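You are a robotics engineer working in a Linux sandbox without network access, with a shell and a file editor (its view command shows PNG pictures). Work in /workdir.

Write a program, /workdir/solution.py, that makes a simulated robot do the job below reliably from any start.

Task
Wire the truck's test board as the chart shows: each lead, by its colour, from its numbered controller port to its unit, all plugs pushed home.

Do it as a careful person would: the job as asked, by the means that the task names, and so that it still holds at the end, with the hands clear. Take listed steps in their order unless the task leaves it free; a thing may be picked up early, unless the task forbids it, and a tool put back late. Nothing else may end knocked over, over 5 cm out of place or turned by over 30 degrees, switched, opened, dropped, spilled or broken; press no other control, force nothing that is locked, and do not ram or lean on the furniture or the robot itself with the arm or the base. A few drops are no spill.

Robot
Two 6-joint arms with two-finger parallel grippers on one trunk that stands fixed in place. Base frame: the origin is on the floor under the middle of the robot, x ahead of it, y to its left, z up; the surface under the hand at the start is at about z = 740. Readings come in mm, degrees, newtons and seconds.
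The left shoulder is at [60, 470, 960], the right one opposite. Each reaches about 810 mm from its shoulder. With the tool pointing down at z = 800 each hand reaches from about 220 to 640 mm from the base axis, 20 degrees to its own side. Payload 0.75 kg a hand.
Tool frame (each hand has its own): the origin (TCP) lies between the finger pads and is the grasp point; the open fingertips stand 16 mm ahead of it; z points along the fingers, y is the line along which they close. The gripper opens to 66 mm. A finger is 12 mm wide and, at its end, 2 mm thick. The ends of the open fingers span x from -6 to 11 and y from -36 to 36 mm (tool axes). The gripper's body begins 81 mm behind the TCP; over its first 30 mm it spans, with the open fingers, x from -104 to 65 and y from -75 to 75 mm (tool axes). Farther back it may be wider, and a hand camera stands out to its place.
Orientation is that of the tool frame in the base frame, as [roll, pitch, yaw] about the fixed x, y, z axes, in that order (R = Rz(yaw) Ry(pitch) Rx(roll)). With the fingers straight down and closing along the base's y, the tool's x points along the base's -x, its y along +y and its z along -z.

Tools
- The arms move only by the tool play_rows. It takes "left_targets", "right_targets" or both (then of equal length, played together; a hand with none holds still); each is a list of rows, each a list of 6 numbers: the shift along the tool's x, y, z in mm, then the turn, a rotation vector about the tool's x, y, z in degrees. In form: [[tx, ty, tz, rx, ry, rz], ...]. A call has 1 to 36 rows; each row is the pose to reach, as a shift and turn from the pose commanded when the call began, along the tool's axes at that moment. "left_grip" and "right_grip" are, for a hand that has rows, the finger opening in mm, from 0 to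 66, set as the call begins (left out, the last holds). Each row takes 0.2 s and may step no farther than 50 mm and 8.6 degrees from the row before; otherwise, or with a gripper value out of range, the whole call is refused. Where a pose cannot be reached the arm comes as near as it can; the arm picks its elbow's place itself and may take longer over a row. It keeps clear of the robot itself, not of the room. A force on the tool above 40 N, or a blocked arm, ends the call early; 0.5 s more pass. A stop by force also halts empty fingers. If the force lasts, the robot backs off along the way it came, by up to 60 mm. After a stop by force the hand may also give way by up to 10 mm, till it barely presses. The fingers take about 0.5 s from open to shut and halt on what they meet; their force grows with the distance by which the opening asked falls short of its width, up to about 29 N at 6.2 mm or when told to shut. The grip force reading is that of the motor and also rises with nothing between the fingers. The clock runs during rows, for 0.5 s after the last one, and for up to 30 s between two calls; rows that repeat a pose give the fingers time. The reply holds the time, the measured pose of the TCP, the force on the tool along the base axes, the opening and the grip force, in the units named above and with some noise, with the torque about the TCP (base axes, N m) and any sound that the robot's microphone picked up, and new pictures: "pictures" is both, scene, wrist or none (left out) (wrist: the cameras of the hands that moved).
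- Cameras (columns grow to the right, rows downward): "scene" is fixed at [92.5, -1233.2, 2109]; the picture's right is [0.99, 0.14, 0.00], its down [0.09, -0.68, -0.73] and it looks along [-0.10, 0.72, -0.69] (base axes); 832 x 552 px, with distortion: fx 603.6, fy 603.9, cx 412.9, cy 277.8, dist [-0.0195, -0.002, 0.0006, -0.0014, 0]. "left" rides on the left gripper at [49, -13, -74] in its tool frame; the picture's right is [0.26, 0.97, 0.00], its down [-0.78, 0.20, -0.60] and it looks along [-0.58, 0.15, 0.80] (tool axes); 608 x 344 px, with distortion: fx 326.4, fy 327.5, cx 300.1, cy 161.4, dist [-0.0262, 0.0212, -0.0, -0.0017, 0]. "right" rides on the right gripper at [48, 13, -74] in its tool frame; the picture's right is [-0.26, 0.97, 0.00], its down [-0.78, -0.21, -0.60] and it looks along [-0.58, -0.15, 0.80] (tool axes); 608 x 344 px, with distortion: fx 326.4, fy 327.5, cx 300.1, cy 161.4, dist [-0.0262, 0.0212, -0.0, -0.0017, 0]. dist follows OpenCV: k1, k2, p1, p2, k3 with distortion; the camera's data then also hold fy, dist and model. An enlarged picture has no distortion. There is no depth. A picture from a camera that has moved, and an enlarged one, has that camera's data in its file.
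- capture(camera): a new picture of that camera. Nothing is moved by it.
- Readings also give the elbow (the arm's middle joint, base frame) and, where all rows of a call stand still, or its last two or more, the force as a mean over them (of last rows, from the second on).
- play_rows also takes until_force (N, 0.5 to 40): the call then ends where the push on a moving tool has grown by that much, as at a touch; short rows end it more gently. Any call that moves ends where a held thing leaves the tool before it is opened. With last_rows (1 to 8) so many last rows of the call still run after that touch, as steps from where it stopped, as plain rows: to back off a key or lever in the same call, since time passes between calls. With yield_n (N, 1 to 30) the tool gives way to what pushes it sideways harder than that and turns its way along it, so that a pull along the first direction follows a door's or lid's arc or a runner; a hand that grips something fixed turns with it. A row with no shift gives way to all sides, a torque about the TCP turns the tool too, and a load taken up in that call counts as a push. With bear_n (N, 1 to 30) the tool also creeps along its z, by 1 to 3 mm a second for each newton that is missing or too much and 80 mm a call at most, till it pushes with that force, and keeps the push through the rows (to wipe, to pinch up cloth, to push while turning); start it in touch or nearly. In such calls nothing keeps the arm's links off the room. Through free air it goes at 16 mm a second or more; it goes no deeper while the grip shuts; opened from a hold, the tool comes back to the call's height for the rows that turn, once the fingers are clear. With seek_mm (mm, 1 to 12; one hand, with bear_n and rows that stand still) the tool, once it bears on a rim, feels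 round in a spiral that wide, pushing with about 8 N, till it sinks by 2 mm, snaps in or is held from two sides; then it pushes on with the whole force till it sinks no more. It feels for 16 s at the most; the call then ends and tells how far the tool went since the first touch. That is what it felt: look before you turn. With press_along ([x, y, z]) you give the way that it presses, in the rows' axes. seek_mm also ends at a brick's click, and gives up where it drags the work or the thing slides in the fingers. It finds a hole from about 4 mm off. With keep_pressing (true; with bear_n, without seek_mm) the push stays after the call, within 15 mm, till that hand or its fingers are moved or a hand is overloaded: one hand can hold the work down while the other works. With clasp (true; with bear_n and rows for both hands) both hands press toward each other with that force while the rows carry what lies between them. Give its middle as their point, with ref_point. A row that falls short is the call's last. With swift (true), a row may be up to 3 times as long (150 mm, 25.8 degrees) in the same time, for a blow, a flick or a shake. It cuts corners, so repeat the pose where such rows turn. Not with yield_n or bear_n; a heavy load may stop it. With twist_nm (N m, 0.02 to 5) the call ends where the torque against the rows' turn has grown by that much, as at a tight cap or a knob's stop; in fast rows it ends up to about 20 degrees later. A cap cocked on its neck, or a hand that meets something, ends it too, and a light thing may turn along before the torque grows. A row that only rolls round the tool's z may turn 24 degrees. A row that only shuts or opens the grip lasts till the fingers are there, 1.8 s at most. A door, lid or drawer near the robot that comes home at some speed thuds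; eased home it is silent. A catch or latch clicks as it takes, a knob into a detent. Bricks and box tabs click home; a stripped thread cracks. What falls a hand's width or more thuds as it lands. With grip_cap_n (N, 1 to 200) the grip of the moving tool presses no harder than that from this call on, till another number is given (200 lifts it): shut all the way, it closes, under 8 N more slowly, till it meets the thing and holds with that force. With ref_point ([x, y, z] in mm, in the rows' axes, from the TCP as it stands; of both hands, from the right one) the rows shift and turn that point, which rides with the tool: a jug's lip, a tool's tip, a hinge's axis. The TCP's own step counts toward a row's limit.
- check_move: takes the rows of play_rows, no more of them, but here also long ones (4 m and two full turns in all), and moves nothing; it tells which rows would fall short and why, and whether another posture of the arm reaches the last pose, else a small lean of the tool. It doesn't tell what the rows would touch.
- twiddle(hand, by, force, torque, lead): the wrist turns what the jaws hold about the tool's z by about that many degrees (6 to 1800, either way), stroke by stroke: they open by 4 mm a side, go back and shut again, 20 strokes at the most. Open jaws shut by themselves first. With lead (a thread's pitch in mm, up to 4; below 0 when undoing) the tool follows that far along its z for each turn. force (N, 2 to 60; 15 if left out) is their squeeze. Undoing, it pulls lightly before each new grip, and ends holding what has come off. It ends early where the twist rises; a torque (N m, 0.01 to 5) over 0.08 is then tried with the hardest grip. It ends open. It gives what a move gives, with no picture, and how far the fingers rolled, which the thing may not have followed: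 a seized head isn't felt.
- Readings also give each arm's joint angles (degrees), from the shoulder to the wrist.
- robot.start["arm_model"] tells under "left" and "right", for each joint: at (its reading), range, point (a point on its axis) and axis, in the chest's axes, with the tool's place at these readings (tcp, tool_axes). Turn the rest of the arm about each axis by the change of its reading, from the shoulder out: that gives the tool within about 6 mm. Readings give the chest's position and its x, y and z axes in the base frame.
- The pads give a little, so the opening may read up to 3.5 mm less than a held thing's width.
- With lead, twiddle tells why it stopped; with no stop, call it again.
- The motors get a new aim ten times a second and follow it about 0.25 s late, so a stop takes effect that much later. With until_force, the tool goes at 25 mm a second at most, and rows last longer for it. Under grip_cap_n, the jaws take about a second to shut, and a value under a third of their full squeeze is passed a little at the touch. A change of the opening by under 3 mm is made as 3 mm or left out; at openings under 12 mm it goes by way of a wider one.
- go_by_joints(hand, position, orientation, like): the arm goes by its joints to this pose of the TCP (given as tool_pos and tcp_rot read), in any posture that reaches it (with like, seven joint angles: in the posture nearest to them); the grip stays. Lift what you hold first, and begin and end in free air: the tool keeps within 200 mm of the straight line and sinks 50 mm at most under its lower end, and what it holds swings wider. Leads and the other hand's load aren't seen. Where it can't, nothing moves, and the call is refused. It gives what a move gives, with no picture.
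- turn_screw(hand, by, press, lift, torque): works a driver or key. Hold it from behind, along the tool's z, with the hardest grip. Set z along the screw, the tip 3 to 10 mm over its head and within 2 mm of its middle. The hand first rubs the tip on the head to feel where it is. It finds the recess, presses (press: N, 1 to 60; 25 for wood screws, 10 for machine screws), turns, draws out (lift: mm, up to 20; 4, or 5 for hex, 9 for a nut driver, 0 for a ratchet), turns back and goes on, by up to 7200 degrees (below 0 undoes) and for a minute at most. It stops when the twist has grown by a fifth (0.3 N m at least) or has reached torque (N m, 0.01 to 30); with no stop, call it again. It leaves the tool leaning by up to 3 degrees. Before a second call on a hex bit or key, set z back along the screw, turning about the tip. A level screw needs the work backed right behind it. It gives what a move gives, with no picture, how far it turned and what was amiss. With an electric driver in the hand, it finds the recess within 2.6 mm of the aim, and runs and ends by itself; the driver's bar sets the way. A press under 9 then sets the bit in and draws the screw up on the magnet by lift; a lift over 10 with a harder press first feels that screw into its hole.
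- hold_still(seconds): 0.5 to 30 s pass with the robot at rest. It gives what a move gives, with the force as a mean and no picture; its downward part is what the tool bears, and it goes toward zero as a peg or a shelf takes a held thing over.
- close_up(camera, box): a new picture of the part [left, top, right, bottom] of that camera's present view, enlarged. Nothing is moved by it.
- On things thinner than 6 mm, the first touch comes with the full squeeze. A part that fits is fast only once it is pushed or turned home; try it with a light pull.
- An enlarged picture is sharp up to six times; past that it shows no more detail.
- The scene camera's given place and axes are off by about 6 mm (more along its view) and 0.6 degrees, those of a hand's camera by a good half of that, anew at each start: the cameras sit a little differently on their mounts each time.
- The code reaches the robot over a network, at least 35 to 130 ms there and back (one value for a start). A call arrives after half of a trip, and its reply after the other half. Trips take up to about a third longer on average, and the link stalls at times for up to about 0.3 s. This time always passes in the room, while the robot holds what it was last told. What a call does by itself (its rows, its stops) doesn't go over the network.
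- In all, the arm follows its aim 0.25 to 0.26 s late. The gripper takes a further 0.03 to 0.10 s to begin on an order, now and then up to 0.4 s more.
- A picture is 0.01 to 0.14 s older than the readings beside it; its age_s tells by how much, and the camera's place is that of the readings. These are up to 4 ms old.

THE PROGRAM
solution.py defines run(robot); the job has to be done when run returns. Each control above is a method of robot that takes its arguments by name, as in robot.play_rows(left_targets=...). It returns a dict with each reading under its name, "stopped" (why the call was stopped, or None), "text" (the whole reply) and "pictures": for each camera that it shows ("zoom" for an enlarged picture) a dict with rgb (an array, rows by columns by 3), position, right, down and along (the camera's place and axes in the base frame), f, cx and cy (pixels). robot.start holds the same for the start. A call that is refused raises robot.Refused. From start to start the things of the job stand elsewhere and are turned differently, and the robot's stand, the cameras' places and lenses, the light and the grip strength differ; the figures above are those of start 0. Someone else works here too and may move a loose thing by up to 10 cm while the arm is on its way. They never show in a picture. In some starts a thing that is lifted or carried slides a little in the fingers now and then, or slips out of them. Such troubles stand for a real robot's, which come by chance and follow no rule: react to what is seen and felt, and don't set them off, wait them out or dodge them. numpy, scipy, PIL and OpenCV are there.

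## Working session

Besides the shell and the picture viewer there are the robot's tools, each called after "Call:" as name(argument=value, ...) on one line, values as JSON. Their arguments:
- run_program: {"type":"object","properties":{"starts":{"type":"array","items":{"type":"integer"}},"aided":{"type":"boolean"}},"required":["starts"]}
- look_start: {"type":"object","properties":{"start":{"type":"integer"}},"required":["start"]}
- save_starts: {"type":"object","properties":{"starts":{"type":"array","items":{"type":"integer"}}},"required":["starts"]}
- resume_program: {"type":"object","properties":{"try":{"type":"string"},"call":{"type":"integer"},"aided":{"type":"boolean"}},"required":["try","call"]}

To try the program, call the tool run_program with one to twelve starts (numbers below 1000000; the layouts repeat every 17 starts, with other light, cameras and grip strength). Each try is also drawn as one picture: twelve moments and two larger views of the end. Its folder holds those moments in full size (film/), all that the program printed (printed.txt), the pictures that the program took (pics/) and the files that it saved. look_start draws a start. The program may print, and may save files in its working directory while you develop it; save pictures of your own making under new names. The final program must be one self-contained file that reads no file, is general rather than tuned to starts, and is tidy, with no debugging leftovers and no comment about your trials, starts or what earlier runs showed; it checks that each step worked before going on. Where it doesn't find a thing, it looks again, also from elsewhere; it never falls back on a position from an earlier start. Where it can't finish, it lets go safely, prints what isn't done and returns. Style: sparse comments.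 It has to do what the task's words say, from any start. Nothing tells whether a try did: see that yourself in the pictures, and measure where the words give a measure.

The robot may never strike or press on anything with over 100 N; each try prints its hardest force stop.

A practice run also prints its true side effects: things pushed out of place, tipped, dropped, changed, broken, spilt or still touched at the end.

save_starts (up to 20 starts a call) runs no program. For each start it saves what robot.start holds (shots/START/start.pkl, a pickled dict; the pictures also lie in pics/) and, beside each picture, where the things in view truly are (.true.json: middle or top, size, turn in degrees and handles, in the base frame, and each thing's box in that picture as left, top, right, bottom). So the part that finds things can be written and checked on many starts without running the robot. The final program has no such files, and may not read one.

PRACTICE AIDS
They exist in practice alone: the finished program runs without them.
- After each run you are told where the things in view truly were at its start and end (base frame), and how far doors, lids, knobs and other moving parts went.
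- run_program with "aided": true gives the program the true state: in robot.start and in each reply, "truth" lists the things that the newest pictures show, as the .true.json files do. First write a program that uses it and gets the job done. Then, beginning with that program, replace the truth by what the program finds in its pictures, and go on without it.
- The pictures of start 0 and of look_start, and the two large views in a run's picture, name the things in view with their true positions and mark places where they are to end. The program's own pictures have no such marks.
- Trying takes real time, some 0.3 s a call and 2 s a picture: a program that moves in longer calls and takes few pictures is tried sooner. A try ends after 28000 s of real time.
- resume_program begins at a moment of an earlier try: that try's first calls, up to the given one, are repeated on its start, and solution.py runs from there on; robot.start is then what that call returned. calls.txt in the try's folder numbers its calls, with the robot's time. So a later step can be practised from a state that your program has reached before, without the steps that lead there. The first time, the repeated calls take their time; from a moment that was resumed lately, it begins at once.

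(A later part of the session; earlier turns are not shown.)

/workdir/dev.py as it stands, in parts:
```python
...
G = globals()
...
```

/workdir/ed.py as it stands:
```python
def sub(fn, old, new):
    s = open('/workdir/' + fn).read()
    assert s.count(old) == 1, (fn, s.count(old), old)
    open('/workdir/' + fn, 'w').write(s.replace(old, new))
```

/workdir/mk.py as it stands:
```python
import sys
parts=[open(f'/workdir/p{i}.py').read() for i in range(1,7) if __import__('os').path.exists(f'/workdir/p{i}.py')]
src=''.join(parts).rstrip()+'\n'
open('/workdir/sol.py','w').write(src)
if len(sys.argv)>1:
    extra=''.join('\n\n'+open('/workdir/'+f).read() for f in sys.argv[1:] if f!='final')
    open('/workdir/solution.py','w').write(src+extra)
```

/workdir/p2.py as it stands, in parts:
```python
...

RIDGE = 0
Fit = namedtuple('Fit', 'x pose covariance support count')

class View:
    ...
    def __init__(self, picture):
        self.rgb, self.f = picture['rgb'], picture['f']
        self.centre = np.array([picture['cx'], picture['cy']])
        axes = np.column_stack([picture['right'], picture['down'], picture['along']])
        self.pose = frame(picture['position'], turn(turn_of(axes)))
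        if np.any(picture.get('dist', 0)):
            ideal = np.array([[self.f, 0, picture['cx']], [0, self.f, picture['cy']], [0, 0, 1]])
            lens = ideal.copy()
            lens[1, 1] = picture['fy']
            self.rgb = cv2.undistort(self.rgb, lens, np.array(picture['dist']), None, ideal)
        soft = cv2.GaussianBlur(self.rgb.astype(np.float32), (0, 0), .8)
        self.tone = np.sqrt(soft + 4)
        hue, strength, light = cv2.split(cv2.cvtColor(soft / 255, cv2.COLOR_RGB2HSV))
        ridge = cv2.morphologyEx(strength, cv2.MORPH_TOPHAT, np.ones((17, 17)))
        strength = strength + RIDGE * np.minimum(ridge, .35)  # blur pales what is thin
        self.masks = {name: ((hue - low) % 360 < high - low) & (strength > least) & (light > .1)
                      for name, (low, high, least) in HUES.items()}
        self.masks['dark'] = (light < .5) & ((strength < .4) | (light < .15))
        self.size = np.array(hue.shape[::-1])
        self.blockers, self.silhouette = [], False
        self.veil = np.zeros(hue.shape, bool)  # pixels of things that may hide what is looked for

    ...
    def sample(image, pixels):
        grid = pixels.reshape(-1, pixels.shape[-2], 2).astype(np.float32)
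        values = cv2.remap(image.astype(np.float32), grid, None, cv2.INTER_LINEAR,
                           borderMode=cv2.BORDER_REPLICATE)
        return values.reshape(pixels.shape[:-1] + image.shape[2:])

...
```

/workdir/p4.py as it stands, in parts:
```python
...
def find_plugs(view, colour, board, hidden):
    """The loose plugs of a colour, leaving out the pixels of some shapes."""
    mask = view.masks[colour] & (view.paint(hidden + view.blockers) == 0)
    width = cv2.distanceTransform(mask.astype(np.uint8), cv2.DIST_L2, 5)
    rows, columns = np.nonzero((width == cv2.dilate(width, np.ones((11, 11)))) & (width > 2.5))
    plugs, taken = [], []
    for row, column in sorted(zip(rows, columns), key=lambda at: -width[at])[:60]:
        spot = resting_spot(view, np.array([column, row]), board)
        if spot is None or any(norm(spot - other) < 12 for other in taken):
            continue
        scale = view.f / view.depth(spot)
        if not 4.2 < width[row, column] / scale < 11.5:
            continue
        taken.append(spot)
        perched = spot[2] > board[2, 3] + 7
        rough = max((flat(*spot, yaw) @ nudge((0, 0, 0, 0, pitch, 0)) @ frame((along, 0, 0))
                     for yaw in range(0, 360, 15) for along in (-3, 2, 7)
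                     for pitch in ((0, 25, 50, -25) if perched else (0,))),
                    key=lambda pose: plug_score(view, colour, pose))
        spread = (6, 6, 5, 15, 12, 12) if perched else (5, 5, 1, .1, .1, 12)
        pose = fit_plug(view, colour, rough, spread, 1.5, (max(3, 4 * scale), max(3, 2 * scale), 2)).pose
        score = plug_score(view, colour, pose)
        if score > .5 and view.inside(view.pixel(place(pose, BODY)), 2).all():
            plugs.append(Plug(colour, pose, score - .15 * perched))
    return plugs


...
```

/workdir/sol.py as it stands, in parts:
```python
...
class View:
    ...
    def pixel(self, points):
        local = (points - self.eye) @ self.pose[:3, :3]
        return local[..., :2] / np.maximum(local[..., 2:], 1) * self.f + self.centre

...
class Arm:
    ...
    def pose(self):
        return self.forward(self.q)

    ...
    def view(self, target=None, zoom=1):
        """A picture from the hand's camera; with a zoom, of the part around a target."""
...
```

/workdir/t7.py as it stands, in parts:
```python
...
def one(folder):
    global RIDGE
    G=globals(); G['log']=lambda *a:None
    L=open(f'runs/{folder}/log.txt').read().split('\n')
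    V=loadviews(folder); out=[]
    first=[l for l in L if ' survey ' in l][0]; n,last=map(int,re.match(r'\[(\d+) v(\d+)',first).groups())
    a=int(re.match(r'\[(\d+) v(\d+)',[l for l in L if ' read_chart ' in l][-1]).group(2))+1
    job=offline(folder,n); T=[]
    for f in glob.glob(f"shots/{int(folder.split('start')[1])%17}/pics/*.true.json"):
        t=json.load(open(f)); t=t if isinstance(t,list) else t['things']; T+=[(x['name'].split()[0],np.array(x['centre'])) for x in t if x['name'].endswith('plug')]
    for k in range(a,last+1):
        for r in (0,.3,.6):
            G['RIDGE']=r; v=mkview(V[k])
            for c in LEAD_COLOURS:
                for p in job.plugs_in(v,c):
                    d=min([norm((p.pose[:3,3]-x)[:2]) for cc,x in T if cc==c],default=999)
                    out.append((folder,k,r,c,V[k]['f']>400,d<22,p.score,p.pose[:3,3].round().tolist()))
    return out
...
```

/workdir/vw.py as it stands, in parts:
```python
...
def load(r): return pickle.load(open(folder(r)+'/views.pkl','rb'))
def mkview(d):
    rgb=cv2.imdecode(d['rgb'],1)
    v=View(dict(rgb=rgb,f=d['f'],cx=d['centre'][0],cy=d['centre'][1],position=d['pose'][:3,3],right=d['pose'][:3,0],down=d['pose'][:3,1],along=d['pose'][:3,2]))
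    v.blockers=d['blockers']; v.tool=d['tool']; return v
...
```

```bash
cd /workdir && python - <<'E'
from ed import sub
sub('t7.py',"    global RIDGE\n    G=globals(); G['log']=lambda *a:None","    import off; G=off.__dict__; G['log']=lambda *a:None")
sub('t7.py',"for r in (0,.3,.6):\n            G","for r in (0,.4,.8):\n            G")
sub('t7.py',"  for r in (0,.3,.6):","  for r in (0,.4,.8):")
E
time python t7.py | tail -26
```

```text
red 0 wide 113 [0.68 0.8  0.83] other 2
red 0 zoom 65 [0.83 0.86 0.89] other 0
red 0.4 wide 112 [0.82 0.85 0.87] other 3
red 0.4 zoom 64 [0.85 0.87 0.89] other 0
red 0.8 wide 113 [0.76 0.81 0.83] other 2
red 0.8 zoom 65 [0.85 0.87 0.89] other 0
orange 0 wide 91 [0.53 0.56 0.65] other 16
orange 0 zoom 43 [0.69 0.82 0.85] other 12
orange 0.4 wide 115 [0.6  0.81 0.85] other 37
orange 0.4 zoom 44 [0.73 0.83 0.86] other 12
orange 0.8 wide 116 [0.71 0.78 0.83] other 60
orange 0.8 zoom 44 [0.74 0.82 0.86] other 12
yellow 0 wide 86 [0.63 0.78 0.83] other 17
yellow 0 zoom 40 [0.8  0.88 0.89] other 9
yellow 0.4 wide 91 [0.69 0.76 0.81] other 17
yellow 0.4 zoom 41 [0.8  0.87 0.89] other 9
yellow 0.8 wide 96 [0.64 0.72 0.76] other 17
yellow 0.8 zoom 41 [0.8  0.86 0.88] other 9
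blue 0 wide 115 [0.65 0.76 0.81] other 12
blue 0 zoom 49 [0.76 0.86 0.88] other 2
blue 0.4 wide 115 [0.79 0.85 0.87] other 11
blue 0.4 zoom 50 [0.79 0.87 0.89] other 2
blue 0.8 wide 114 [0.75 0.82 0.85] other 11
blue 0.8 zoom 50 [0.82 0.88 0.9 ] other 2
real	1m39.033s
user	3m13.208s
sys	0m1.150s
```

```bash
cd /workdir && python - <<'E'
import pickle,numpy as np
R=pickle.load(open('t7.pkl','rb'))
for c in ('orange','red'):
  for r in (0,.4):
    print(c,r)
    D={}
    for x in R:
        if x[2]==r and x[3]==c and not x[5]: D.setdefault((x[0][4:],tuple((np.array(x[7][:2])/30).round())),[]).append((x[1],round(x[6],2),x[7]))
    for k,v in D.items(): print('  ',k[0],v[0][2],[(a,float(b)) for a,b,_ in v])
E
```

```text
orange 0
   start28 [241.0, -248.0, 745.0] [(20, 0.58)]
   start30 [261.0, -40.0, 743.0] [(14, 0.79), (16, 0.87), (17, 0.89), (19, 0.74), (21, 0.84)]
   start32 [653.0, -519.0, 745.0] [(26, 0.5)]
   start35 [325.0, -84.0, 744.0] [(14, 0.55), (17, 0.83), (19, 0.59), (20, 0.84), (21, 0.82)]
   start41 [281.0, -40.0, 745.0] [(26, 0.8), (28, 0.85), (29, 0.87), (31, 0.78), (33, 0.84)]
   start41 [237.0, 303.0, 745.0] [(30, 0.81)]
   start42 [257.0, 233.0, 746.0] [(32, 0.69)]
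   start42 [255.0, 234.0, 746.0] [(33, 0.73)]
   start43 [193.0, -320.0, 745.0] [(38, 0.53)]
   start45 [241.0, -247.0, 745.0] [(33, 0.64)]
   start47 [262.0, -40.0, 744.0] [(26, 0.51), (28, 0.78), (29, 0.79), (31, 0.58), (33, 0.82), (39, 0.68)]
orange 0.4
   start28 [242.0, 21.0, 745.0] [(20, 0.67)]
   start28 [241.0, -248.0, 744.0] [(20, 0.61)]
   start28 [241.0, -23.0, 744.0] [(25, 0.54)]
   start30 [261.0, -40.0, 743.0] [(14, 0.9), (16, 0.86), (17, 0.89), (19, 0.83), (21, 0.86)]
   start30 [189.0, -93.0, 743.0] [(14, 0.58)]
   start30 [187.0, 105.0, 743.0] [(19, 0.52)]
   start32 [198.0, 14.0, 745.0] [(14, 0.54)]
   start32 [167.0, 139.0, 745.0] [(24, 0.51)]
   start33 [195.0, -20.0, 746.0] [(15, 0.54)]
   start34 [239.0, 37.0, 745.0] [(20, 0.51)]
   start35 [195.0, 23.0, 744.0] [(14, 0.56)]
   start35 [325.0, -84.0, 744.0] [(14, 0.82), (17, 0.84), (19, 0.8), (20, 0.86), (21, 0.84)]
   start35 [195.0, -16.0, 744.0] [(19, 0.54)]
   start36 [174.0, -127.0, 745.0] [(29, 0.59)]
   start37 [248.0, -226.0, 746.0] [(23, 0.56)]
   start38 [191.0, -22.0, 747.0] [(33, 0.52)]
   start40 [199.0, 26.0, 747.0] [(26, 0.53)]
   start40 [196.0, -11.0, 747.0] [(31, 0.5)]
   start41 [191.0, -27.0, 745.0] [(26, 0.54)]
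   start41 [281.0, -40.0, 745.0] [(26, 0.89), (28, 0.85), (29, 0.88), (31, 0.85), (33, 0.86)]
   start41 [237.0, 302.0, 745.0] [(30, 0.9)]
   start41 [193.0, 15.0, 745.0] [(31, 0.61)]
   start42 [193.0, 32.0, 747.0] [(28, 0.58), (33, 0.67)]
   start42 [257.0, 233.0, 746.0] [(32, 0.91)]
   start42 [255.0, 234.0, 746.0] [(33, 0.81)]
   start43 [248.0, 265.0, 745.0] [(33, 0.58)]
   start43 [171.0, 126.0, 745.0] [(33, 0.53)]
   start45 [241.0, -247.0, 745.0] [(33, 0.6)]
   start45 [240.0, 34.0, 745.0] [(38, 0.59)]
   start47 [262.0, -40.0, 744.0] [(26, 0.79), (28, 0.78), (29, 0.79), (31, 0.86), (33, 0.85), (39, 0.8)]
   start48 [192.0, -15.0, 745.0] [(28, 0.53)]
red 0
   start38 [355.0, 262.0, 746.0] [(32, 0.82)]
   start41 [330.0, 328.0, 745.0] [(30, 0.87)]
red 0.4
   start38 [355.0, 262.0, 747.0] [(32, 0.9)]
   start41 [330.0, 328.0, 745.0] [(30, 0.91), (30, 0.9)]
```

```bash
cd /workdir && cat > t8.py <<'E'
from vw import *
import sol; sol.RIDGE=.4
R=pickle.load(open('t7.pkl','rb'))
X=[x for x in R if x[2]==.4 and x[3]=='orange' and ((not x[5] and .55<x[6]<.7) or (x[5] and x[6]<.7))]
ims=[];cache={}
for x in X:
    if x[0] not in cache: cache={x[0]:load(x[0])}
    v=mkview(cache[x[0]][x[1]]); u=v.pixel(np.array(x[7])).astype(int)
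    im=np.pad(v.rgb[...,::-1],((40,40),(40,40),(0,0))); m=np.pad(v.masks['orange'],40)
    c=im[u[1]:u[1]+80,u[0]:u[0]+80]; mm=np.dstack([m[u[1]:u[1]+80,u[0]:u[0]+80]]*3).astype(np.uint8)*255
    t=cv2.resize(np.vstack([c,mm]),None,fx=2,fy=2); cv2.putText(t,f'{x[0][9:]} {x[6]:.2f} {"T" if x[5] else "F"}',(2,16),0,.55,(0,255,0),2); ims.append(t)
while len(ims)%10: ims.append(ims[0]*0)
cv2.imwrite('v/a.png',np.vstack([np.hstack(ims[i:i+10]) for i in range(0,len(ims),10)]))
E
python t8.py
```

```text
(no output)
```

View /workdir/v/a.png

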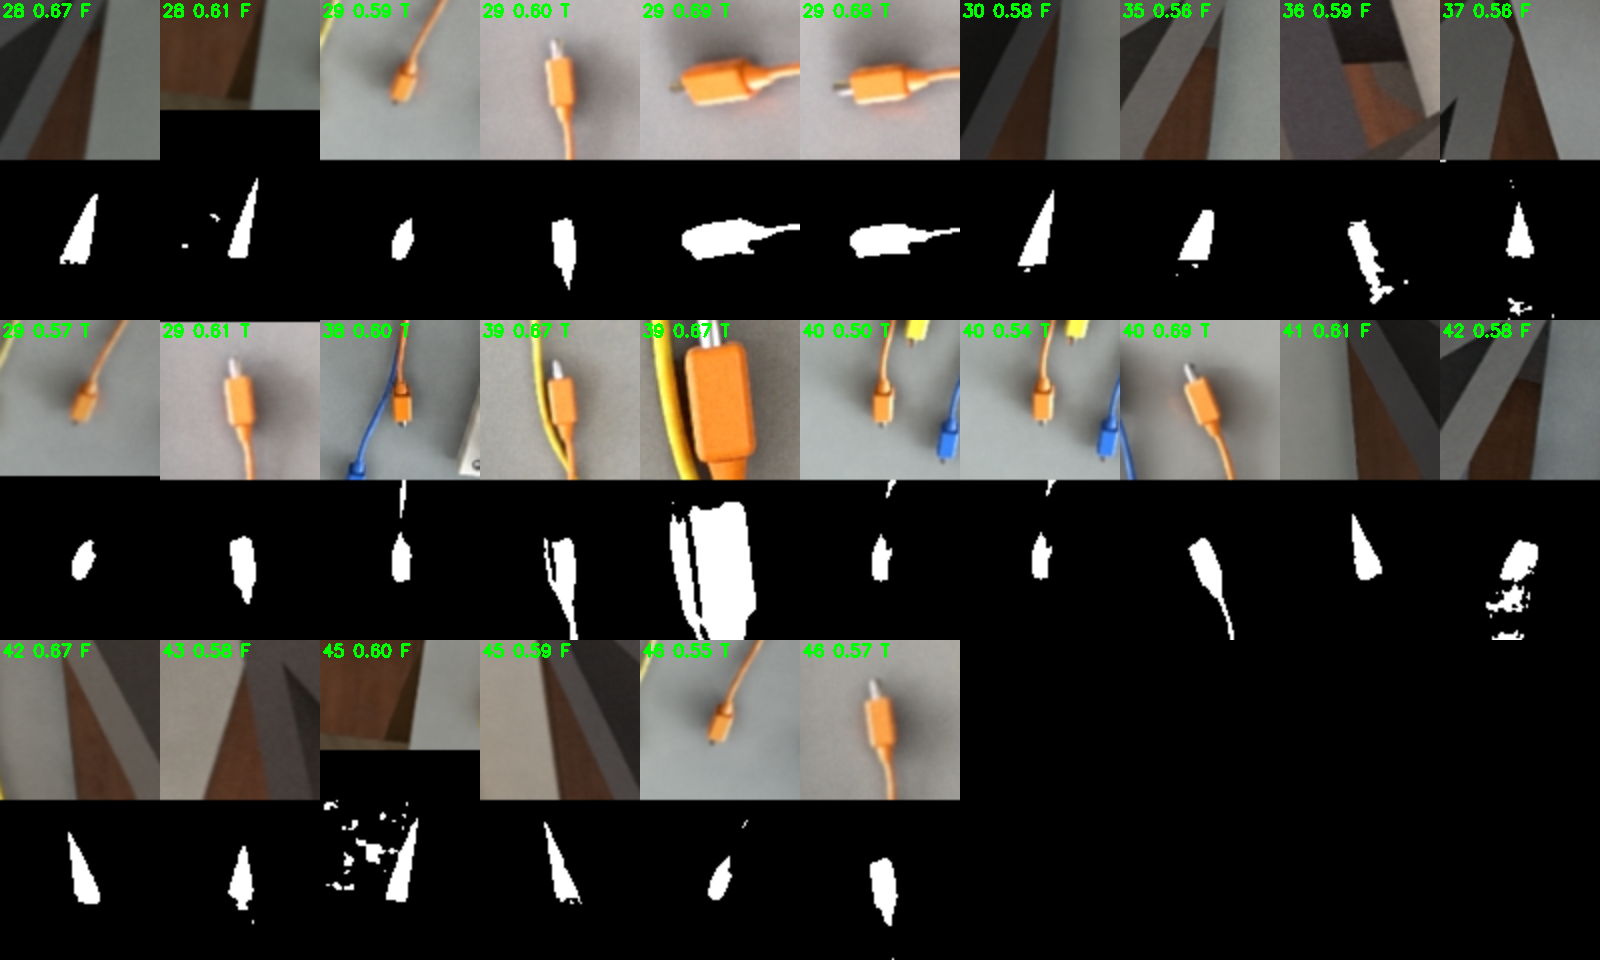

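```bash
cd /workdir && python - <<'E'
from ed import sub
sub('p2.py','''        ridge = cv2.morphologyEx(strength, cv2.MORPH_TOPHAT, np.ones((17, 17)))
        strength = strength + RIDGE * np.minimum(ridge, .35)  # blur pales what is thin
        self.masks = {name: ((hue - low) % 360 < high - low) & (strength > least) & (light > .1)
''','''        ridge = cv2.morphologyEx(strength, cv2.MORPH_TOPHAT, np.ones((17, 17)))
        thin = (ridge > .2) & (strength > RIDGE) & (light > .55)  # blur pales what is thin
        self.light = light
        self.masks = {name: ((hue - low) % 360 < high - low) & (thin | (strength > least)) & (light > .1)
''')
sub('t7.py',"for r in (0,.4,.8):\n            G","for r in (1,.45,.38):\n            G")
sub('t7.py',"  for r in (0,.4,.8):","  for r in (1,.45,.38):")
sub('t7.py',"p.pose[:3,3].round().tolist()))","p.pose[:3,3].round().tolist(),float(v.sample(v.light,v.pixel(p.pose[None,:3,3]))[0]),float(np.median(v.light))))")
E
python mk.py; python t7.py | tail -24; python - <<'E'
import pickle,numpy as np
R=pickle.load(open('/workdir/t7.pkl','rb'))
for c in ('red','orange','yellow','blue'):
    print(c,np.percentile([x[8] for x in R if x[2]==.45 and x[3]==c and x[5]],[0,5,50]).round(2),np.percentile([x[8]/x[9] for x in R if x[2]==.45 and x[3]==c and x[5]],[0,5,50]).round(2))
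print([(x[0][9:],round(x[6],2),x[7][:2],round(x[8],2)) for x in R if x[2]==.45 and x[3]=='orange' and not x[5] and x[6]<.75])
E
```

```text
red 1 wide 113 [0.68 0.8  0.83] other 2
red 1 zoom 65 [0.83 0.86 0.89] other 0
red 0.45 wide 112 [0.75 0.81 0.85] other 2
red 0.45 zoom 65 [0.83 0.87 0.89] other 0
red 0.38 wide 113 [0.77 0.83 0.86] other 2
red 0.38 zoom 65 [0.83 0.87 0.89] other 0
orange 1 wide 91 [0.53 0.56 0.65] other 16
orange 1 zoom 43 [0.69 0.82 0.85] other 12
orange 0.45 wide 115 [0.61 0.78 0.84] other 16
orange 0.45 zoom 43 [0.72 0.82 0.85] other 12
orange 0.38 wide 117 [0.67 0.79 0.84] other 16
orange 0.38 zoom 43 [0.73 0.82 0.85] other 12
yellow 1 wide 86 [0.63 0.78 0.83] other 17
yellow 1 zoom 40 [0.8  0.88 0.89] other 9
yellow 0.45 wide 90 [0.58 0.8  0.84] other 17
yellow 0.45 zoom 40 [0.8  0.88 0.89] other 9
yellow 0.38 wide 87 [0.72 0.82 0.87] other 17
yellow 0.38 zoom 40 [0.79 0.88 0.89] other 9
blue 1 wide 115 [0.65 0.76 0.81] other 12
blue 1 zoom 49 [0.76 0.86 0.88] other 2
blue 0.45 wide 115 [0.65 0.76 0.81] other 12
blue 0.45 zoom 49 [0.76 0.86 0.88] other 2
blue 0.38 wide 117 [0.74 0.81 0.83] other 11
blue 0.38 zoom 49 [0.76 0.86 0.88] other 2
red [0.52 0.61 0.79] [1.32 1.46 1.76]
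orange [0.66 0.74 0.91] [1.5  1.73 2.15]
yellow [0.65 0.74 0.93] [1.56 1.71 2.16]
blue [0.51 0.59 0.74] [1.32 1.4  1.71]
[('28', np.float64(0.58), [241.0, -248.0], 0.16), ('32', np.float64(0.51), [653.0, -519.0], 0.84), ('43', np.float64(0.53), [193.0, -320.0], 0.27), ('45', np.float64(0.64), [241.0, -247.0], 0.2)]
```

```bash
cd /workdir && python - <<'E'
from ed import sub
sub('p2.py','(strength > RIDGE)','(strength > .38)')
sub('p2.py','RIDGE = 0\n','')
sub('p4.py',"    rows, columns = np.nonzero((width == cv2.dilate(width, np.ones((11, 11)))) & (width > 2.5))\n",
"    widest = (width == cv2.dilate(width, np.ones((11, 11)))) & (width > 2.5)\n    rows, columns = np.nonzero(widest & (view.light > .35))\n")
E
python mk.py; cat t2.py | head -50
```

```text
exec(open('off.py').read())
View.fit=_fit
cases=pickle.load(open('cases.pkl','rb'))
job=offline('027_start34',400)
def prep(c):
    d=c['v']; view=mkview(d); job.board=d['board']; job.seated={k:Plug(*p) for k,p in d['seated'].items()}
    motion=job.board@inv(c['B'][1]); view.displace(motion)
    old=motion@c['P'][1]; x=c['P'][5]
    rough=shifted(old,-x[:3])@frame(rotation=turn(x[3:]).T)
    i=d['arm']=='left'; h=job.arms[i]; h.__dict__.update(c['arms'][i])
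    tool=h.forward(h.command+h.offsets+h.lags(h.command+h.offsets).mean(0))
    loc=place(inv(tool),rough[:3,3]); 
    tool=shifted(tool,UP*(rough[2,3]-place(tool,(5,0,14.5))[2]))
    fingers=[place(tool,finger(s,10.8)) for s in (1,-1)]
    view.blockers.append(min(fingers,key=lambda p:norm(p.mean(0)-view.eye)))
    return view,c['P'][0][0][1],rough,old
def tip(p): return place(inv(job.board)@p,(21,0,0))
if __name__=='__main__':
  out=[]
  for c in cases:
    view,colour,rough,old=prep(c)
    a=fit_plug(view,colour,rough,(2.5,2.5,.2,1,4,.1),1,(7,5,3,3),search=30)
    view.veil=job.other_leads(view,colour)
    b=fit_plug(view,colour,rough,(2.5,2.5,.2,1,4,.1),1,(7,5,3,3),search=30)
    fs_=[fit_plug(view,colour,rough@nudge((0,0,0,0,s,0)),(2.5,2.5,.2,1,4,.1),1,(7,5,3,3),search=30) for s in (-7,7)]
    e=max([b]+fs_,key=lambda f:f.count+2*(f is b))
    ds=[(tip(f.pose)-tip(old))[:2] for f in (a,b,e)]
    out.append((c['ok'],*[norm(x) for x in ds]))
    if not c['ok'] or max(norm(x) for x in ds)>.8:
        print(c['folder'],c['k'],c['ok'],*[f'{x.round(1)} {f.support:.2f}/{f.count}' for x,f in zip(ds,(a,b,e))])
  out=np.array(out); print(np.percentile(out[out[:,0]>0,1:],(50,90,100),axis=0))
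```

```bash
cd /workdir && python t2.py | tail -30; cp sol.py /tmp/sol_new.py; cat old/v29/p[1-6].py > sol.py; echo OLD; python t2.py | tail -30; python mk.py
```

```text
025_start23 90 True [ 1.1 -1. ] 0.59/47 [ 1.1 -1. ] 0.59/47 [ 1.1 -1. ] 0.59/47
025_start25 107 False [0.5 0.3] 0.64/47 [1.4 0.3] 0.61/37 [1.4 0.3] 0.61/37
025_start26 30 True [0.9 0.1] 0.76/68 [0.9 0.1] 0.76/68 [0.9 0.1] 0.76/68
025_start27 39 True [-0.   0.2] 0.63/53 [-0.   0.2] 0.63/53 [ 0.8 -0.1] 0.71/60
025_start27 94 False [ 0.3 -0.3] 0.58/49 [ 0.3 -0.3] 0.58/49 [ 0.3 -0.3] 0.58/49
025_start27 95 True [ 0.7 -0.5] 0.59/53 [ 0.7 -0.5] 0.59/53 [ 0.7 -0.5] 0.59/53
027_start30 37 False [2.8 0.7] 0.71/58 [2.8 0.7] 0.71/58 [2.8 0.7] 0.71/58
027_start30 38 False [0.5 0.1] 0.68/58 [0.5 0.1] 0.68/58 [0.5 0.1] 0.68/58
027_start30 103 True [0.8 0.2] 0.67/50 [0.8 0.2] 0.67/50 [1.  0.2] 0.70/53
027_start30 111 True [ 0.8 -0.2] 0.73/61 [ 0.8 -0.2] 0.73/61 [ 0.8 -0.2] 0.73/61
027_start34 63 True [ 1.2 -0.3] 0.60/53 [ 1.2 -0.3] 0.60/53 [ 1.2 -0.3] 0.60/53
027_start34 103 False [0.  0.1] 0.64/51 [4.3 0.1] 0.63/37 [4.3 0.1] 0.63/37
027_start34 104 False [-0.   0.2] 0.46/41 [ 2.1 -0.3] 0.51/35 [ 2.1 -0.3] 0.51/35
027_start34 105 False [-0.1 -0.2] 0.38/33 [ 3.9 -0.8] 0.46/31 [ 8.5 -0.4] 0.54/39
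027_start34 108 False [-0.1  0. ] 0.57/45 [ 4.8 -0. ] 0.58/36 [ 4.8 -0. ] 0.58/36
027_start34 109 False [0. 0.] 0.43/39 [ 3.  -0.5] 0.48/32 [ 3.  -0.5] 0.48/32
027_start34 110 False [2.6 0.6] 0.55/51 [0.6 0. ] 0.51/36 [2.7 0.6] 0.60/46
027_start34 113 False [0.1 0.1] 0.48/37 [ 2.3 -0.3] 0.55/33 [ 2.3 -0.3] 0.55/33
027_start34 114 False [ 0.  -0.1] 0.44/38 [ 2.1 -0.2] 0.49/33 [ 3.3 -0.3] 0.54/37
027_start34 115 False [ 0.  -0.1] 0.41/36 [ 3.  -0.1] 0.53/36 [ 3.  -0.1] 0.53/36
027_start34 124 False [1.8 0.5] 0.59/47 [3.4 0.8] 0.57/36 [2.9 0.7] 0.60/39
027_start34 125 False [ 0.9 -0.1] 0.52/44 [5.6 1.1] 0.56/37 [5.6 1.1] 0.56/37
027_start34 126 False [ 1.5 -0.5] 0.44/37 [6.9 1. ] 0.57/41 [6.9 1. ] 0.57/41
027_start34 129 False [ 0.5 -0. ] 0.54/45 [5.5 0.9] 0.61/39 [5.5 0.9] 0.61/39
027_start34 130 True [0.7 0.5] 0.48/43 [1.1 0.8] 0.54/40 [1.2 0.8] 0.57/43
027_start35 95 True [0.9 0.2] 0.65/47 [0.9 0.2] 0.65/47 [0.9 0.2] 0.71/53
027_start35 104 True [ 0.9 -0.2] 0.67/54 [ 0.9 -0.2] 0.67/54 [ 0.4 -0.2] 0.70/57
[[0.13 0.13 0.14]
 [0.59 0.59 0.59]
 [1.64 1.64 1.64]]
OLD
025_start24 100 True [0.  0.1] 0.60/48 [-0.4  0.2] 0.57/37 [-1.9  0.3] 0.56/40
025_start25 107 False [0.6 0.3] 0.63/48 [1.5 0.4] 0.60/37 [1.5 0.4] 0.60/37
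025_start26 30 True [0.9 0.1] 0.75/65 [0.9 0.1] 0.75/65 [0.9 0.1] 0.75/65
025_start27 39 True [0.  0.2] 0.64/54 [0.  0.2] 0.64/54 [ 0.8 -0.1] 0.71/60
025_start27 94 False [ 0.3 -0.3] 0.58/49 [ 0.3 -0.3] 0.58/49 [ 0.3 -0.3] 0.58/49
025_start27 95 True [ 0.7 -0.5] 0.59/53 [ 0.7 -0.5] 0.59/53 [ 0.7 -0.5] 0.59/53
027_start30 37 False [2.8 0.6] 0.70/57 [2.8 0.6] 0.70/57 [2.8 0.6] 0.70/57
027_start30 38 False [0.6 0. ] 0.68/57 [0.6 0. ] 0.68/57 [0.6 0. ] 0.68/57
027_start30 103 True [0.2 0.1] 0.61/46 [0.2 0.1] 0.61/46 [1.  0.2] 0.69/52
027_start30 111 True [ 0.8 -0.3] 0.71/55 [ 0.8 -0.3] 0.71/55 [ 0.7 -0.2] 0.72/60
027_start34 63 True [ 1.2 -0.4] 0.63/56 [ 1.2 -0.4] 0.63/56 [ 1.2 -0.4] 0.63/56
027_start34 103 False [0.  0.1] 0.62/48 [4.2 0. ] 0.65/39 [4.2 0. ] 0.65/39
027_start34 104 False [-0.2  0. ] 0.43/39 [ 1.9 -0.4] 0.50/35 [ 1.9 -0.4] 0.50/35
027_start34 105 False [-0.2 -0.2] 0.38/33 [ 3.6 -1. ] 0.46/31 [ 8.6 -0.4] 0.53/37
027_start34 108 False [-0.1 -0.1] 0.57/46 [ 4.8 -0. ] 0.59/36 [ 4.8 -0. ] 0.59/36
027_start34 109 False [-0.1 -0.1] 0.44/39 [ 2.8 -0.7] 0.43/29 [ 8.3 -0.4] 0.44/32
027_start34 110 False [ 0.3 -0. ] 0.44/40 [0.5 0. ] 0.51/37 [2.7 0.6] 0.57/44
027_start34 113 False [ 0.  -0.1] 0.50/37 [ 1.9 -0.4] 0.56/32 [ 1.9 -0.4] 0.56/32
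027_start34 114 False [-0.1 -0.1] 0.47/42 [ 1.8 -0.2] 0.50/33 [ 1.  -0.2] 0.53/36
027_start34 115 False [-0.1 -0. ] 0.42/36 [ 2.6 -0.3] 0.51/35 [ 2.6 -0.3] 0.51/35
027_start34 124 False [1.9 0.5] 0.62/49 [3.3 0.9] 0.55/36 [2.4 0.5] 0.62/40
027_start34 125 False [ 0.7 -0.2] 0.57/48 [5.7 1.1] 0.55/38 [5.7 1.1] 0.55/38
027_start34 126 False [ 1.5 -0.4] 0.43/37 [ 4.  -0.2] 0.53/38 [ 4.  -0.2] 0.53/38
027_start34 129 False [ 0.3 -0.1] 0.56/45 [5.5 1. ] 0.58/37 [5.5 1. ] 0.58/37
027_start34 130 True [0.8 0.5] 0.47/43 [0.8 0.6] 0.51/37 [1.2 0.7] 0.53/40
027_start35 95 True [0.8 0.1] 0.69/51 [0.8 0.1] 0.69/51 [0.8 0.1] 0.69/51
027_start35 104 True [ 1.  -0.2] 0.66/53 [ 1.  -0.2] 0.66/53 [ 0.7 -0.2] 0.71/60
[[0.11 0.12 0.12]
 [0.53 0.53 0.66]
 [1.55 1.55 1.91]]
```

```bash
cd /workdir && for s in 43 46; do echo == $s; grep -E "plan|pinches|take|lay_down|close_look|in_hand" runs/029_start$s/log.txt | awk -v s=$s '{n=substr($1,2)+0} (s==43&&n>335&&n<540)||(s==46&&n>390&&n<530)' | cut -c1-130; done
```

```text
== 43
[342 v97] plan -24.9 r blue(441,-418,745 169 s0.61) (28,) ->2; 14
[345 v98] close_look blue(441,-418,744 171 s0.91) 1.00/63 1.00/95 
[347 v99] close_look blue(440,-419,744 171 s0.92) 1.00/70 1.00/107 
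[352 v100] in_hand [ 3.03 -0.96 13.27] slant 26.0 gap 10.7 1.00/99 1.00/99 0.34/36
[356 v102] pinches True
[363 v103] in_hand [ 2.43 -0.6  16.68] slant 27.5 gap 10.7 0.98/86 0.98/88 0.27/26
[367 v105] pinches True
[374 v106] in_hand [ 0.62 -0.85 17.18] slant 27.1 gap 10.7 0.99/89 0.99/91 0.21/19
[378 v108] pinches True
[382 v108] take False
[387 v110] plan -20.4 r blue(444,-419,745 168 s0.57) (22,) ->2; 14
[390 v111] close_look blue(444,-419,743 170 s0.90) 1.00/63 1.00/103 
[392 v112] close_look blue(444,-420,743 170 s0.92) 1.00/68 1.00/107 
[397 v113] in_hand [ 4.08 -1.17 15.76] slant 23.5 gap 10.7 1.00/96 1.00/103 0.38/38
[401 v115] pinches True
[408 v116] in_hand [ 2.26 -0.94 16.71] slant 24.0 gap 10.7 1.00/91 1.00/89 0.30/27
[412 v118] pinches True
[419 v119] in_hand [ 1.17 -1.23 18.63] slant 23.2 gap 10.7 0.99/98 1.00/93 0.26/25
[422 v119] take False
[427 v121] plan -16.3 r blue(445,-421,745 168 s0.59) (34,) ->2; 14
[430 v122] close_look blue(445,-420,744 169 s0.91) 1.00/71 1.00/104 
[432 v123] close_look blue(445,-421,743 169 s0.91) 1.00/72 1.00/107 
[437 v124] in_hand [ 4.03 -0.67 13.36] slant 32.6 gap 10.7 0.98/91 0.99/90 0.28/27
[441 v126] pinches True
[448 v127] in_hand [ 2.76 -0.6  17.36] slant 32.7 gap 10.7 0.98/89 0.38/26 1.00/90
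[452 v129] pinches True
[459 v130] in_hand [ 1.62 -0.65 18.39] slant 32.7 gap 10.7 0.98/90 0.25/22 0.98/90
[463 v132] pinches True
[467 v132] take False
[472 v134] plan -10.9 r blue(446,-420,745 167 s0.54) (28,) ->2; 173
[475 v135] close_look blue(445,-420,743 169 s0.91) 1.00/63 1.00/98 
[477 v136] close_look blue(445,-420,743 169 s0.91) 1.00/70 1.00/106 
[482 v137] in_hand [ 4.63 -0.74 16.48] slant 28.0 gap 10.7 1.00/95 0.23/20 0.99/92
[486 v139] pinches True
[493 v140] in_hand [ 2.33 -0.58 15.24] slant 26.5 gap 10.7 0.99/90 0.99/89 0.26/25
[497 v142] pinches True
[504 v143] in_hand [ 1.65 -0.65 18.73] slant 27.0 gap 10.7 0.98/86 0.97/85 0.27/26
[507 v143] take False
[512 v145] plan -6.4 r blue(448,-421,745 167 s0.56) (17,) ->2; 173
[515 v146] close_look blue(447,-421,741 168 s0.90) 1.00/67 1.00/103 
[517 v147] close_look blue(447,-421,742 168 s0.92) 1.00/68 1.00/105 
[522 v148] in_hand [ 5.82 -1.18 16.  ] slant 15.4 gap 10.7 1.00/106 0.32/32 1.00/101
[526 v150] pinches False
[526 v150] take True
[528 v151] in_hand [ 5.78 -0.99 16.13] slant 15.7 gap 10.7 0.97/95 0.95/92 0.41/35
== 46
[391 v105] plan -16.9 r red(437,-149,744 -70 s0.64) (28,) ->red; 16
[396 v106] close_look red(439,-149,745 -67 s0.94) 0.90/62 0.91/95 
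[398 v107] close_look red(439,-149,745 -67 s0.94) 0.94/66 0.98/106 
[403 v108] in_hand [ 2.8  -1.17 16.58] slant 29.1 gap 10.8 0.87/89 0.88/91 0.85/86
[407 v110] pinches True
[414 v111] in_hand [ 3.26 -1.01 14.91] slant 29.3 gap 10.8 0.83/80 0.79/76 0.34/30
[418 v113] pinches True
[425 v114] in_hand [ 7.17 -0.86 21.85] slant 25.5 gap 10.8 0.90/79 0.16/14 0.90/79
[428 v114] take False
[430 v115] plan -12.2 r red(430,-158,744 -76 s0.85) (22,) ->red; 16
[433 v116] close_look red(431,-158,747 -75 s0.93) 0.94/63 0.95/100 
[435 v117] close_look red(431,-158,746 -76 s0.93) 0.97/66 0.97/103 
[440 v118] in_hand [ 3.81 -1.16 16.4 ] slant 25.6 gap 11.6 0.88/94 0.25/26 0.88/95
[444 v120] pinches True
[451 v121] in_hand [ 2.97 -1.14 20.24] slant 24.9 gap 11.1 0.91/88 0.27/30 0.91/88
[454 v121] take False
[456 v122] plan -14.3 r red(433,-161,744 -69 s0.82) (34,) ->red; 14
[459 v123] close_look red(434,-161,744 -73 s0.94) 0.91/59 0.93/99 
[461 v124] close_look red(434,-161,744 -74 s0.94) 0.95/63 0.94/92 
[466 v125] in_hand [ 4.92 -0.77 14.15] slant 29.7 gap 10.8 0.85/81 0.90/84 0.83/79
[470 v127] pinches True
[477 v128] in_hand [ 2.05 -0.78 17.01] slant 33.9 gap 11.1 0.82/77 0.20/22 0.86/80
[481 v130] pinches True
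[488 v131] in_hand [ 0.22 -1.19 17.29] slant 30.9 gap 10.8 0.77/76 0.76/74 0.18/16
[492 v133] pinches True
[497 v133] take False
[499 v134] plan -10.9 r red(434,-159,744 -72 s0.84) (28,) ->red; 184
[502 v135] close_look red(435,-159,743 -73 s0.93) 0.93/64 0.94/91 
[504 v136] close_look red(435,-159,743 -73 s0.94) 0.93/65 0.97/104 
[509 v137] in_hand [ 4.52 -0.91 14.69] slant 30.8 gap 10.8 0.88/84 0.88/84 0.91/87
[509 v137] take True
[512 v138] in_hand [ 4.06  0.04 16.55] slant 30.0 gap 10.8 0.88/81 0.28/20 0.86/78
```

```bash
cd /workdir && python vw.py 029_start43 4 480 97-103 106 108 111 112 115 123 126 136 139
```

```text
(no output)
```

View /workdir/v/a.png

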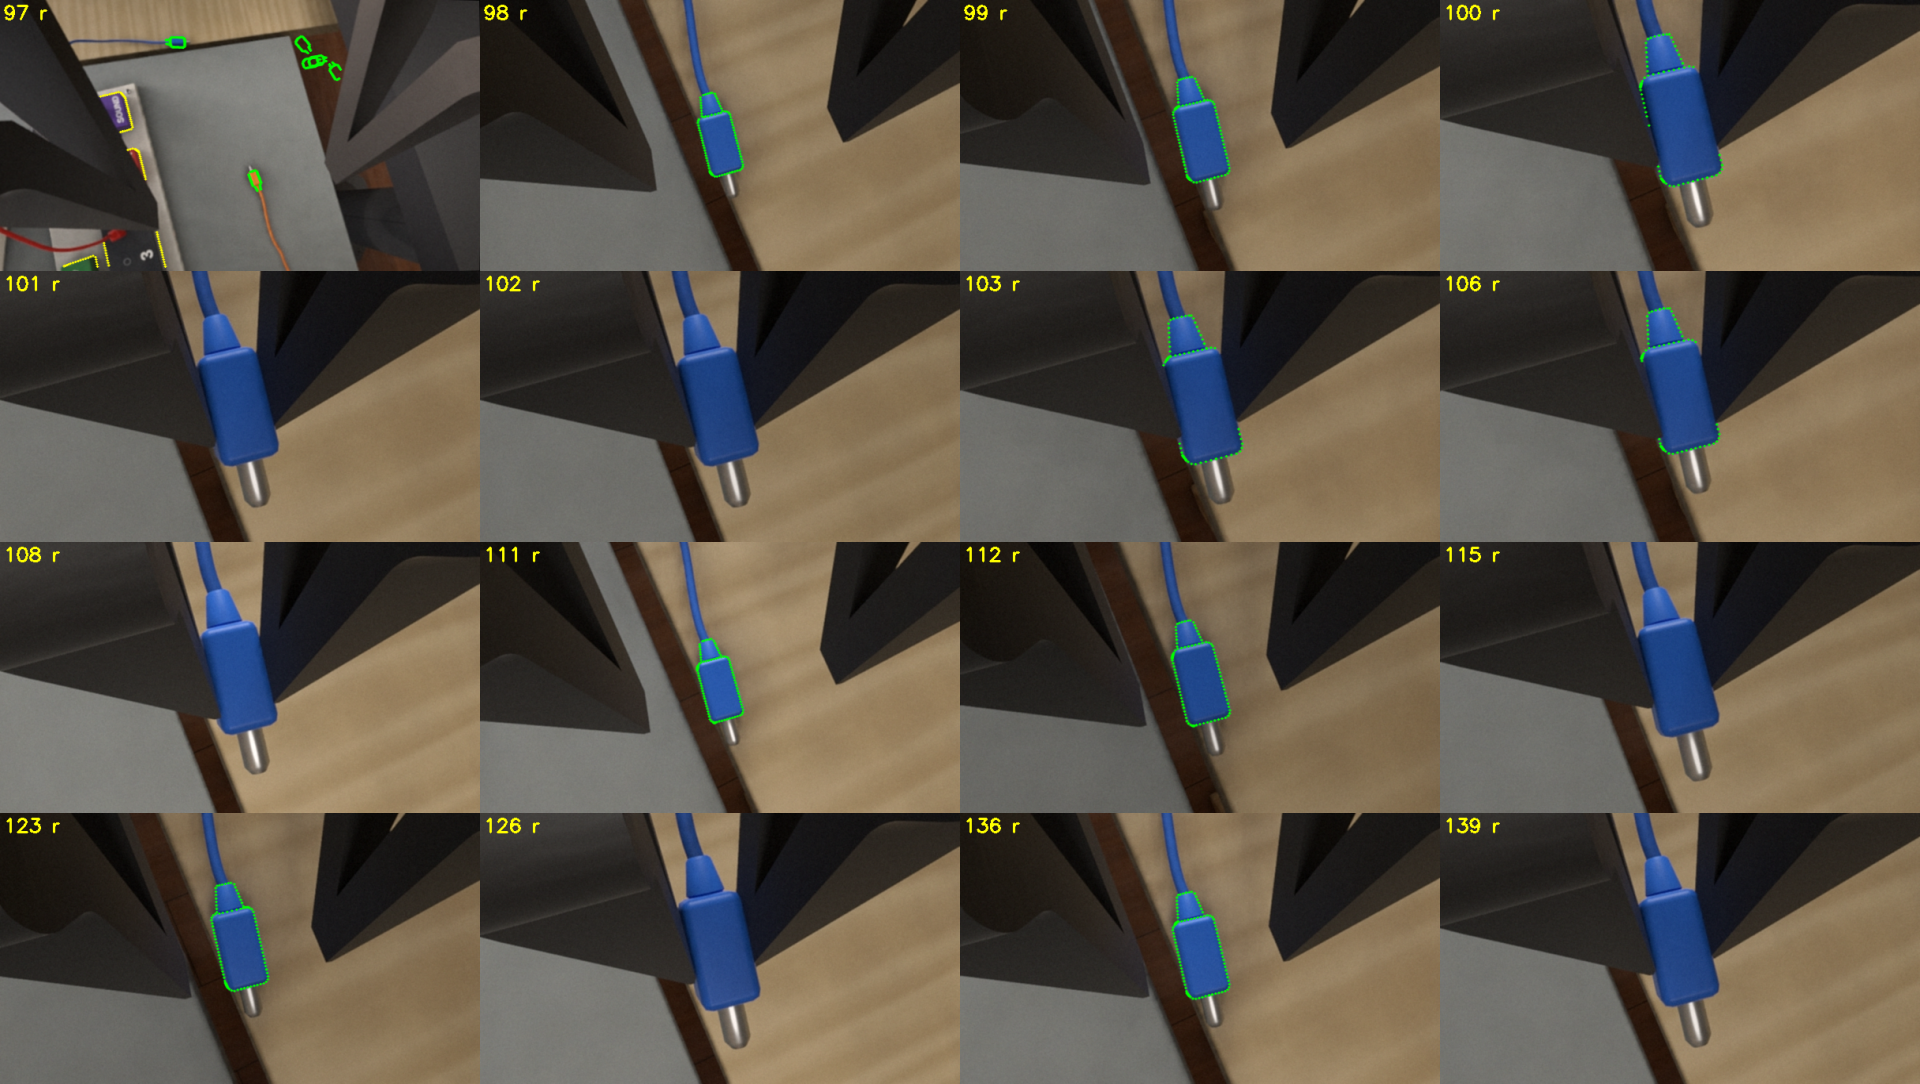

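```bash
cd /workdir && python - <<'E'
from ed import sub
sub('p2.py',"        self.light = light\n","")
sub('p2.py',"        self.masks['dark'] =","        self.masks['orange'] &= light > .33  # dark wood has the same hue\n        self.masks['dark'] =")
sub('p4.py',"    widest = (width == cv2.dilate(width, np.ones((11, 11)))) & (width > 2.5)\n    rows, columns = np.nonzero(widest & (view.light > .35))\n",
"    rows, columns = np.nonzero((width == cv2.dilate(width, np.ones((11, 11)))) & (width > 2.5))\n")
E
python mk.py; python vw.py 029_start46 4 480 105 107 109 110 113 117 120 124 127 133 136 137; cp v/a.png v/b.png;  python vw.py 029_start47 4 480 82 84 86 87 90 94 95 96; python - <<'E'
import cv2,numpy as np
cv2.imwrite('/workdir/v/a.png',np.vstack([cv2.imread('/workdir/v/b.png'),cv2.imread('/workdir/v/a.png')]))
E
```

```text
(no output)
```

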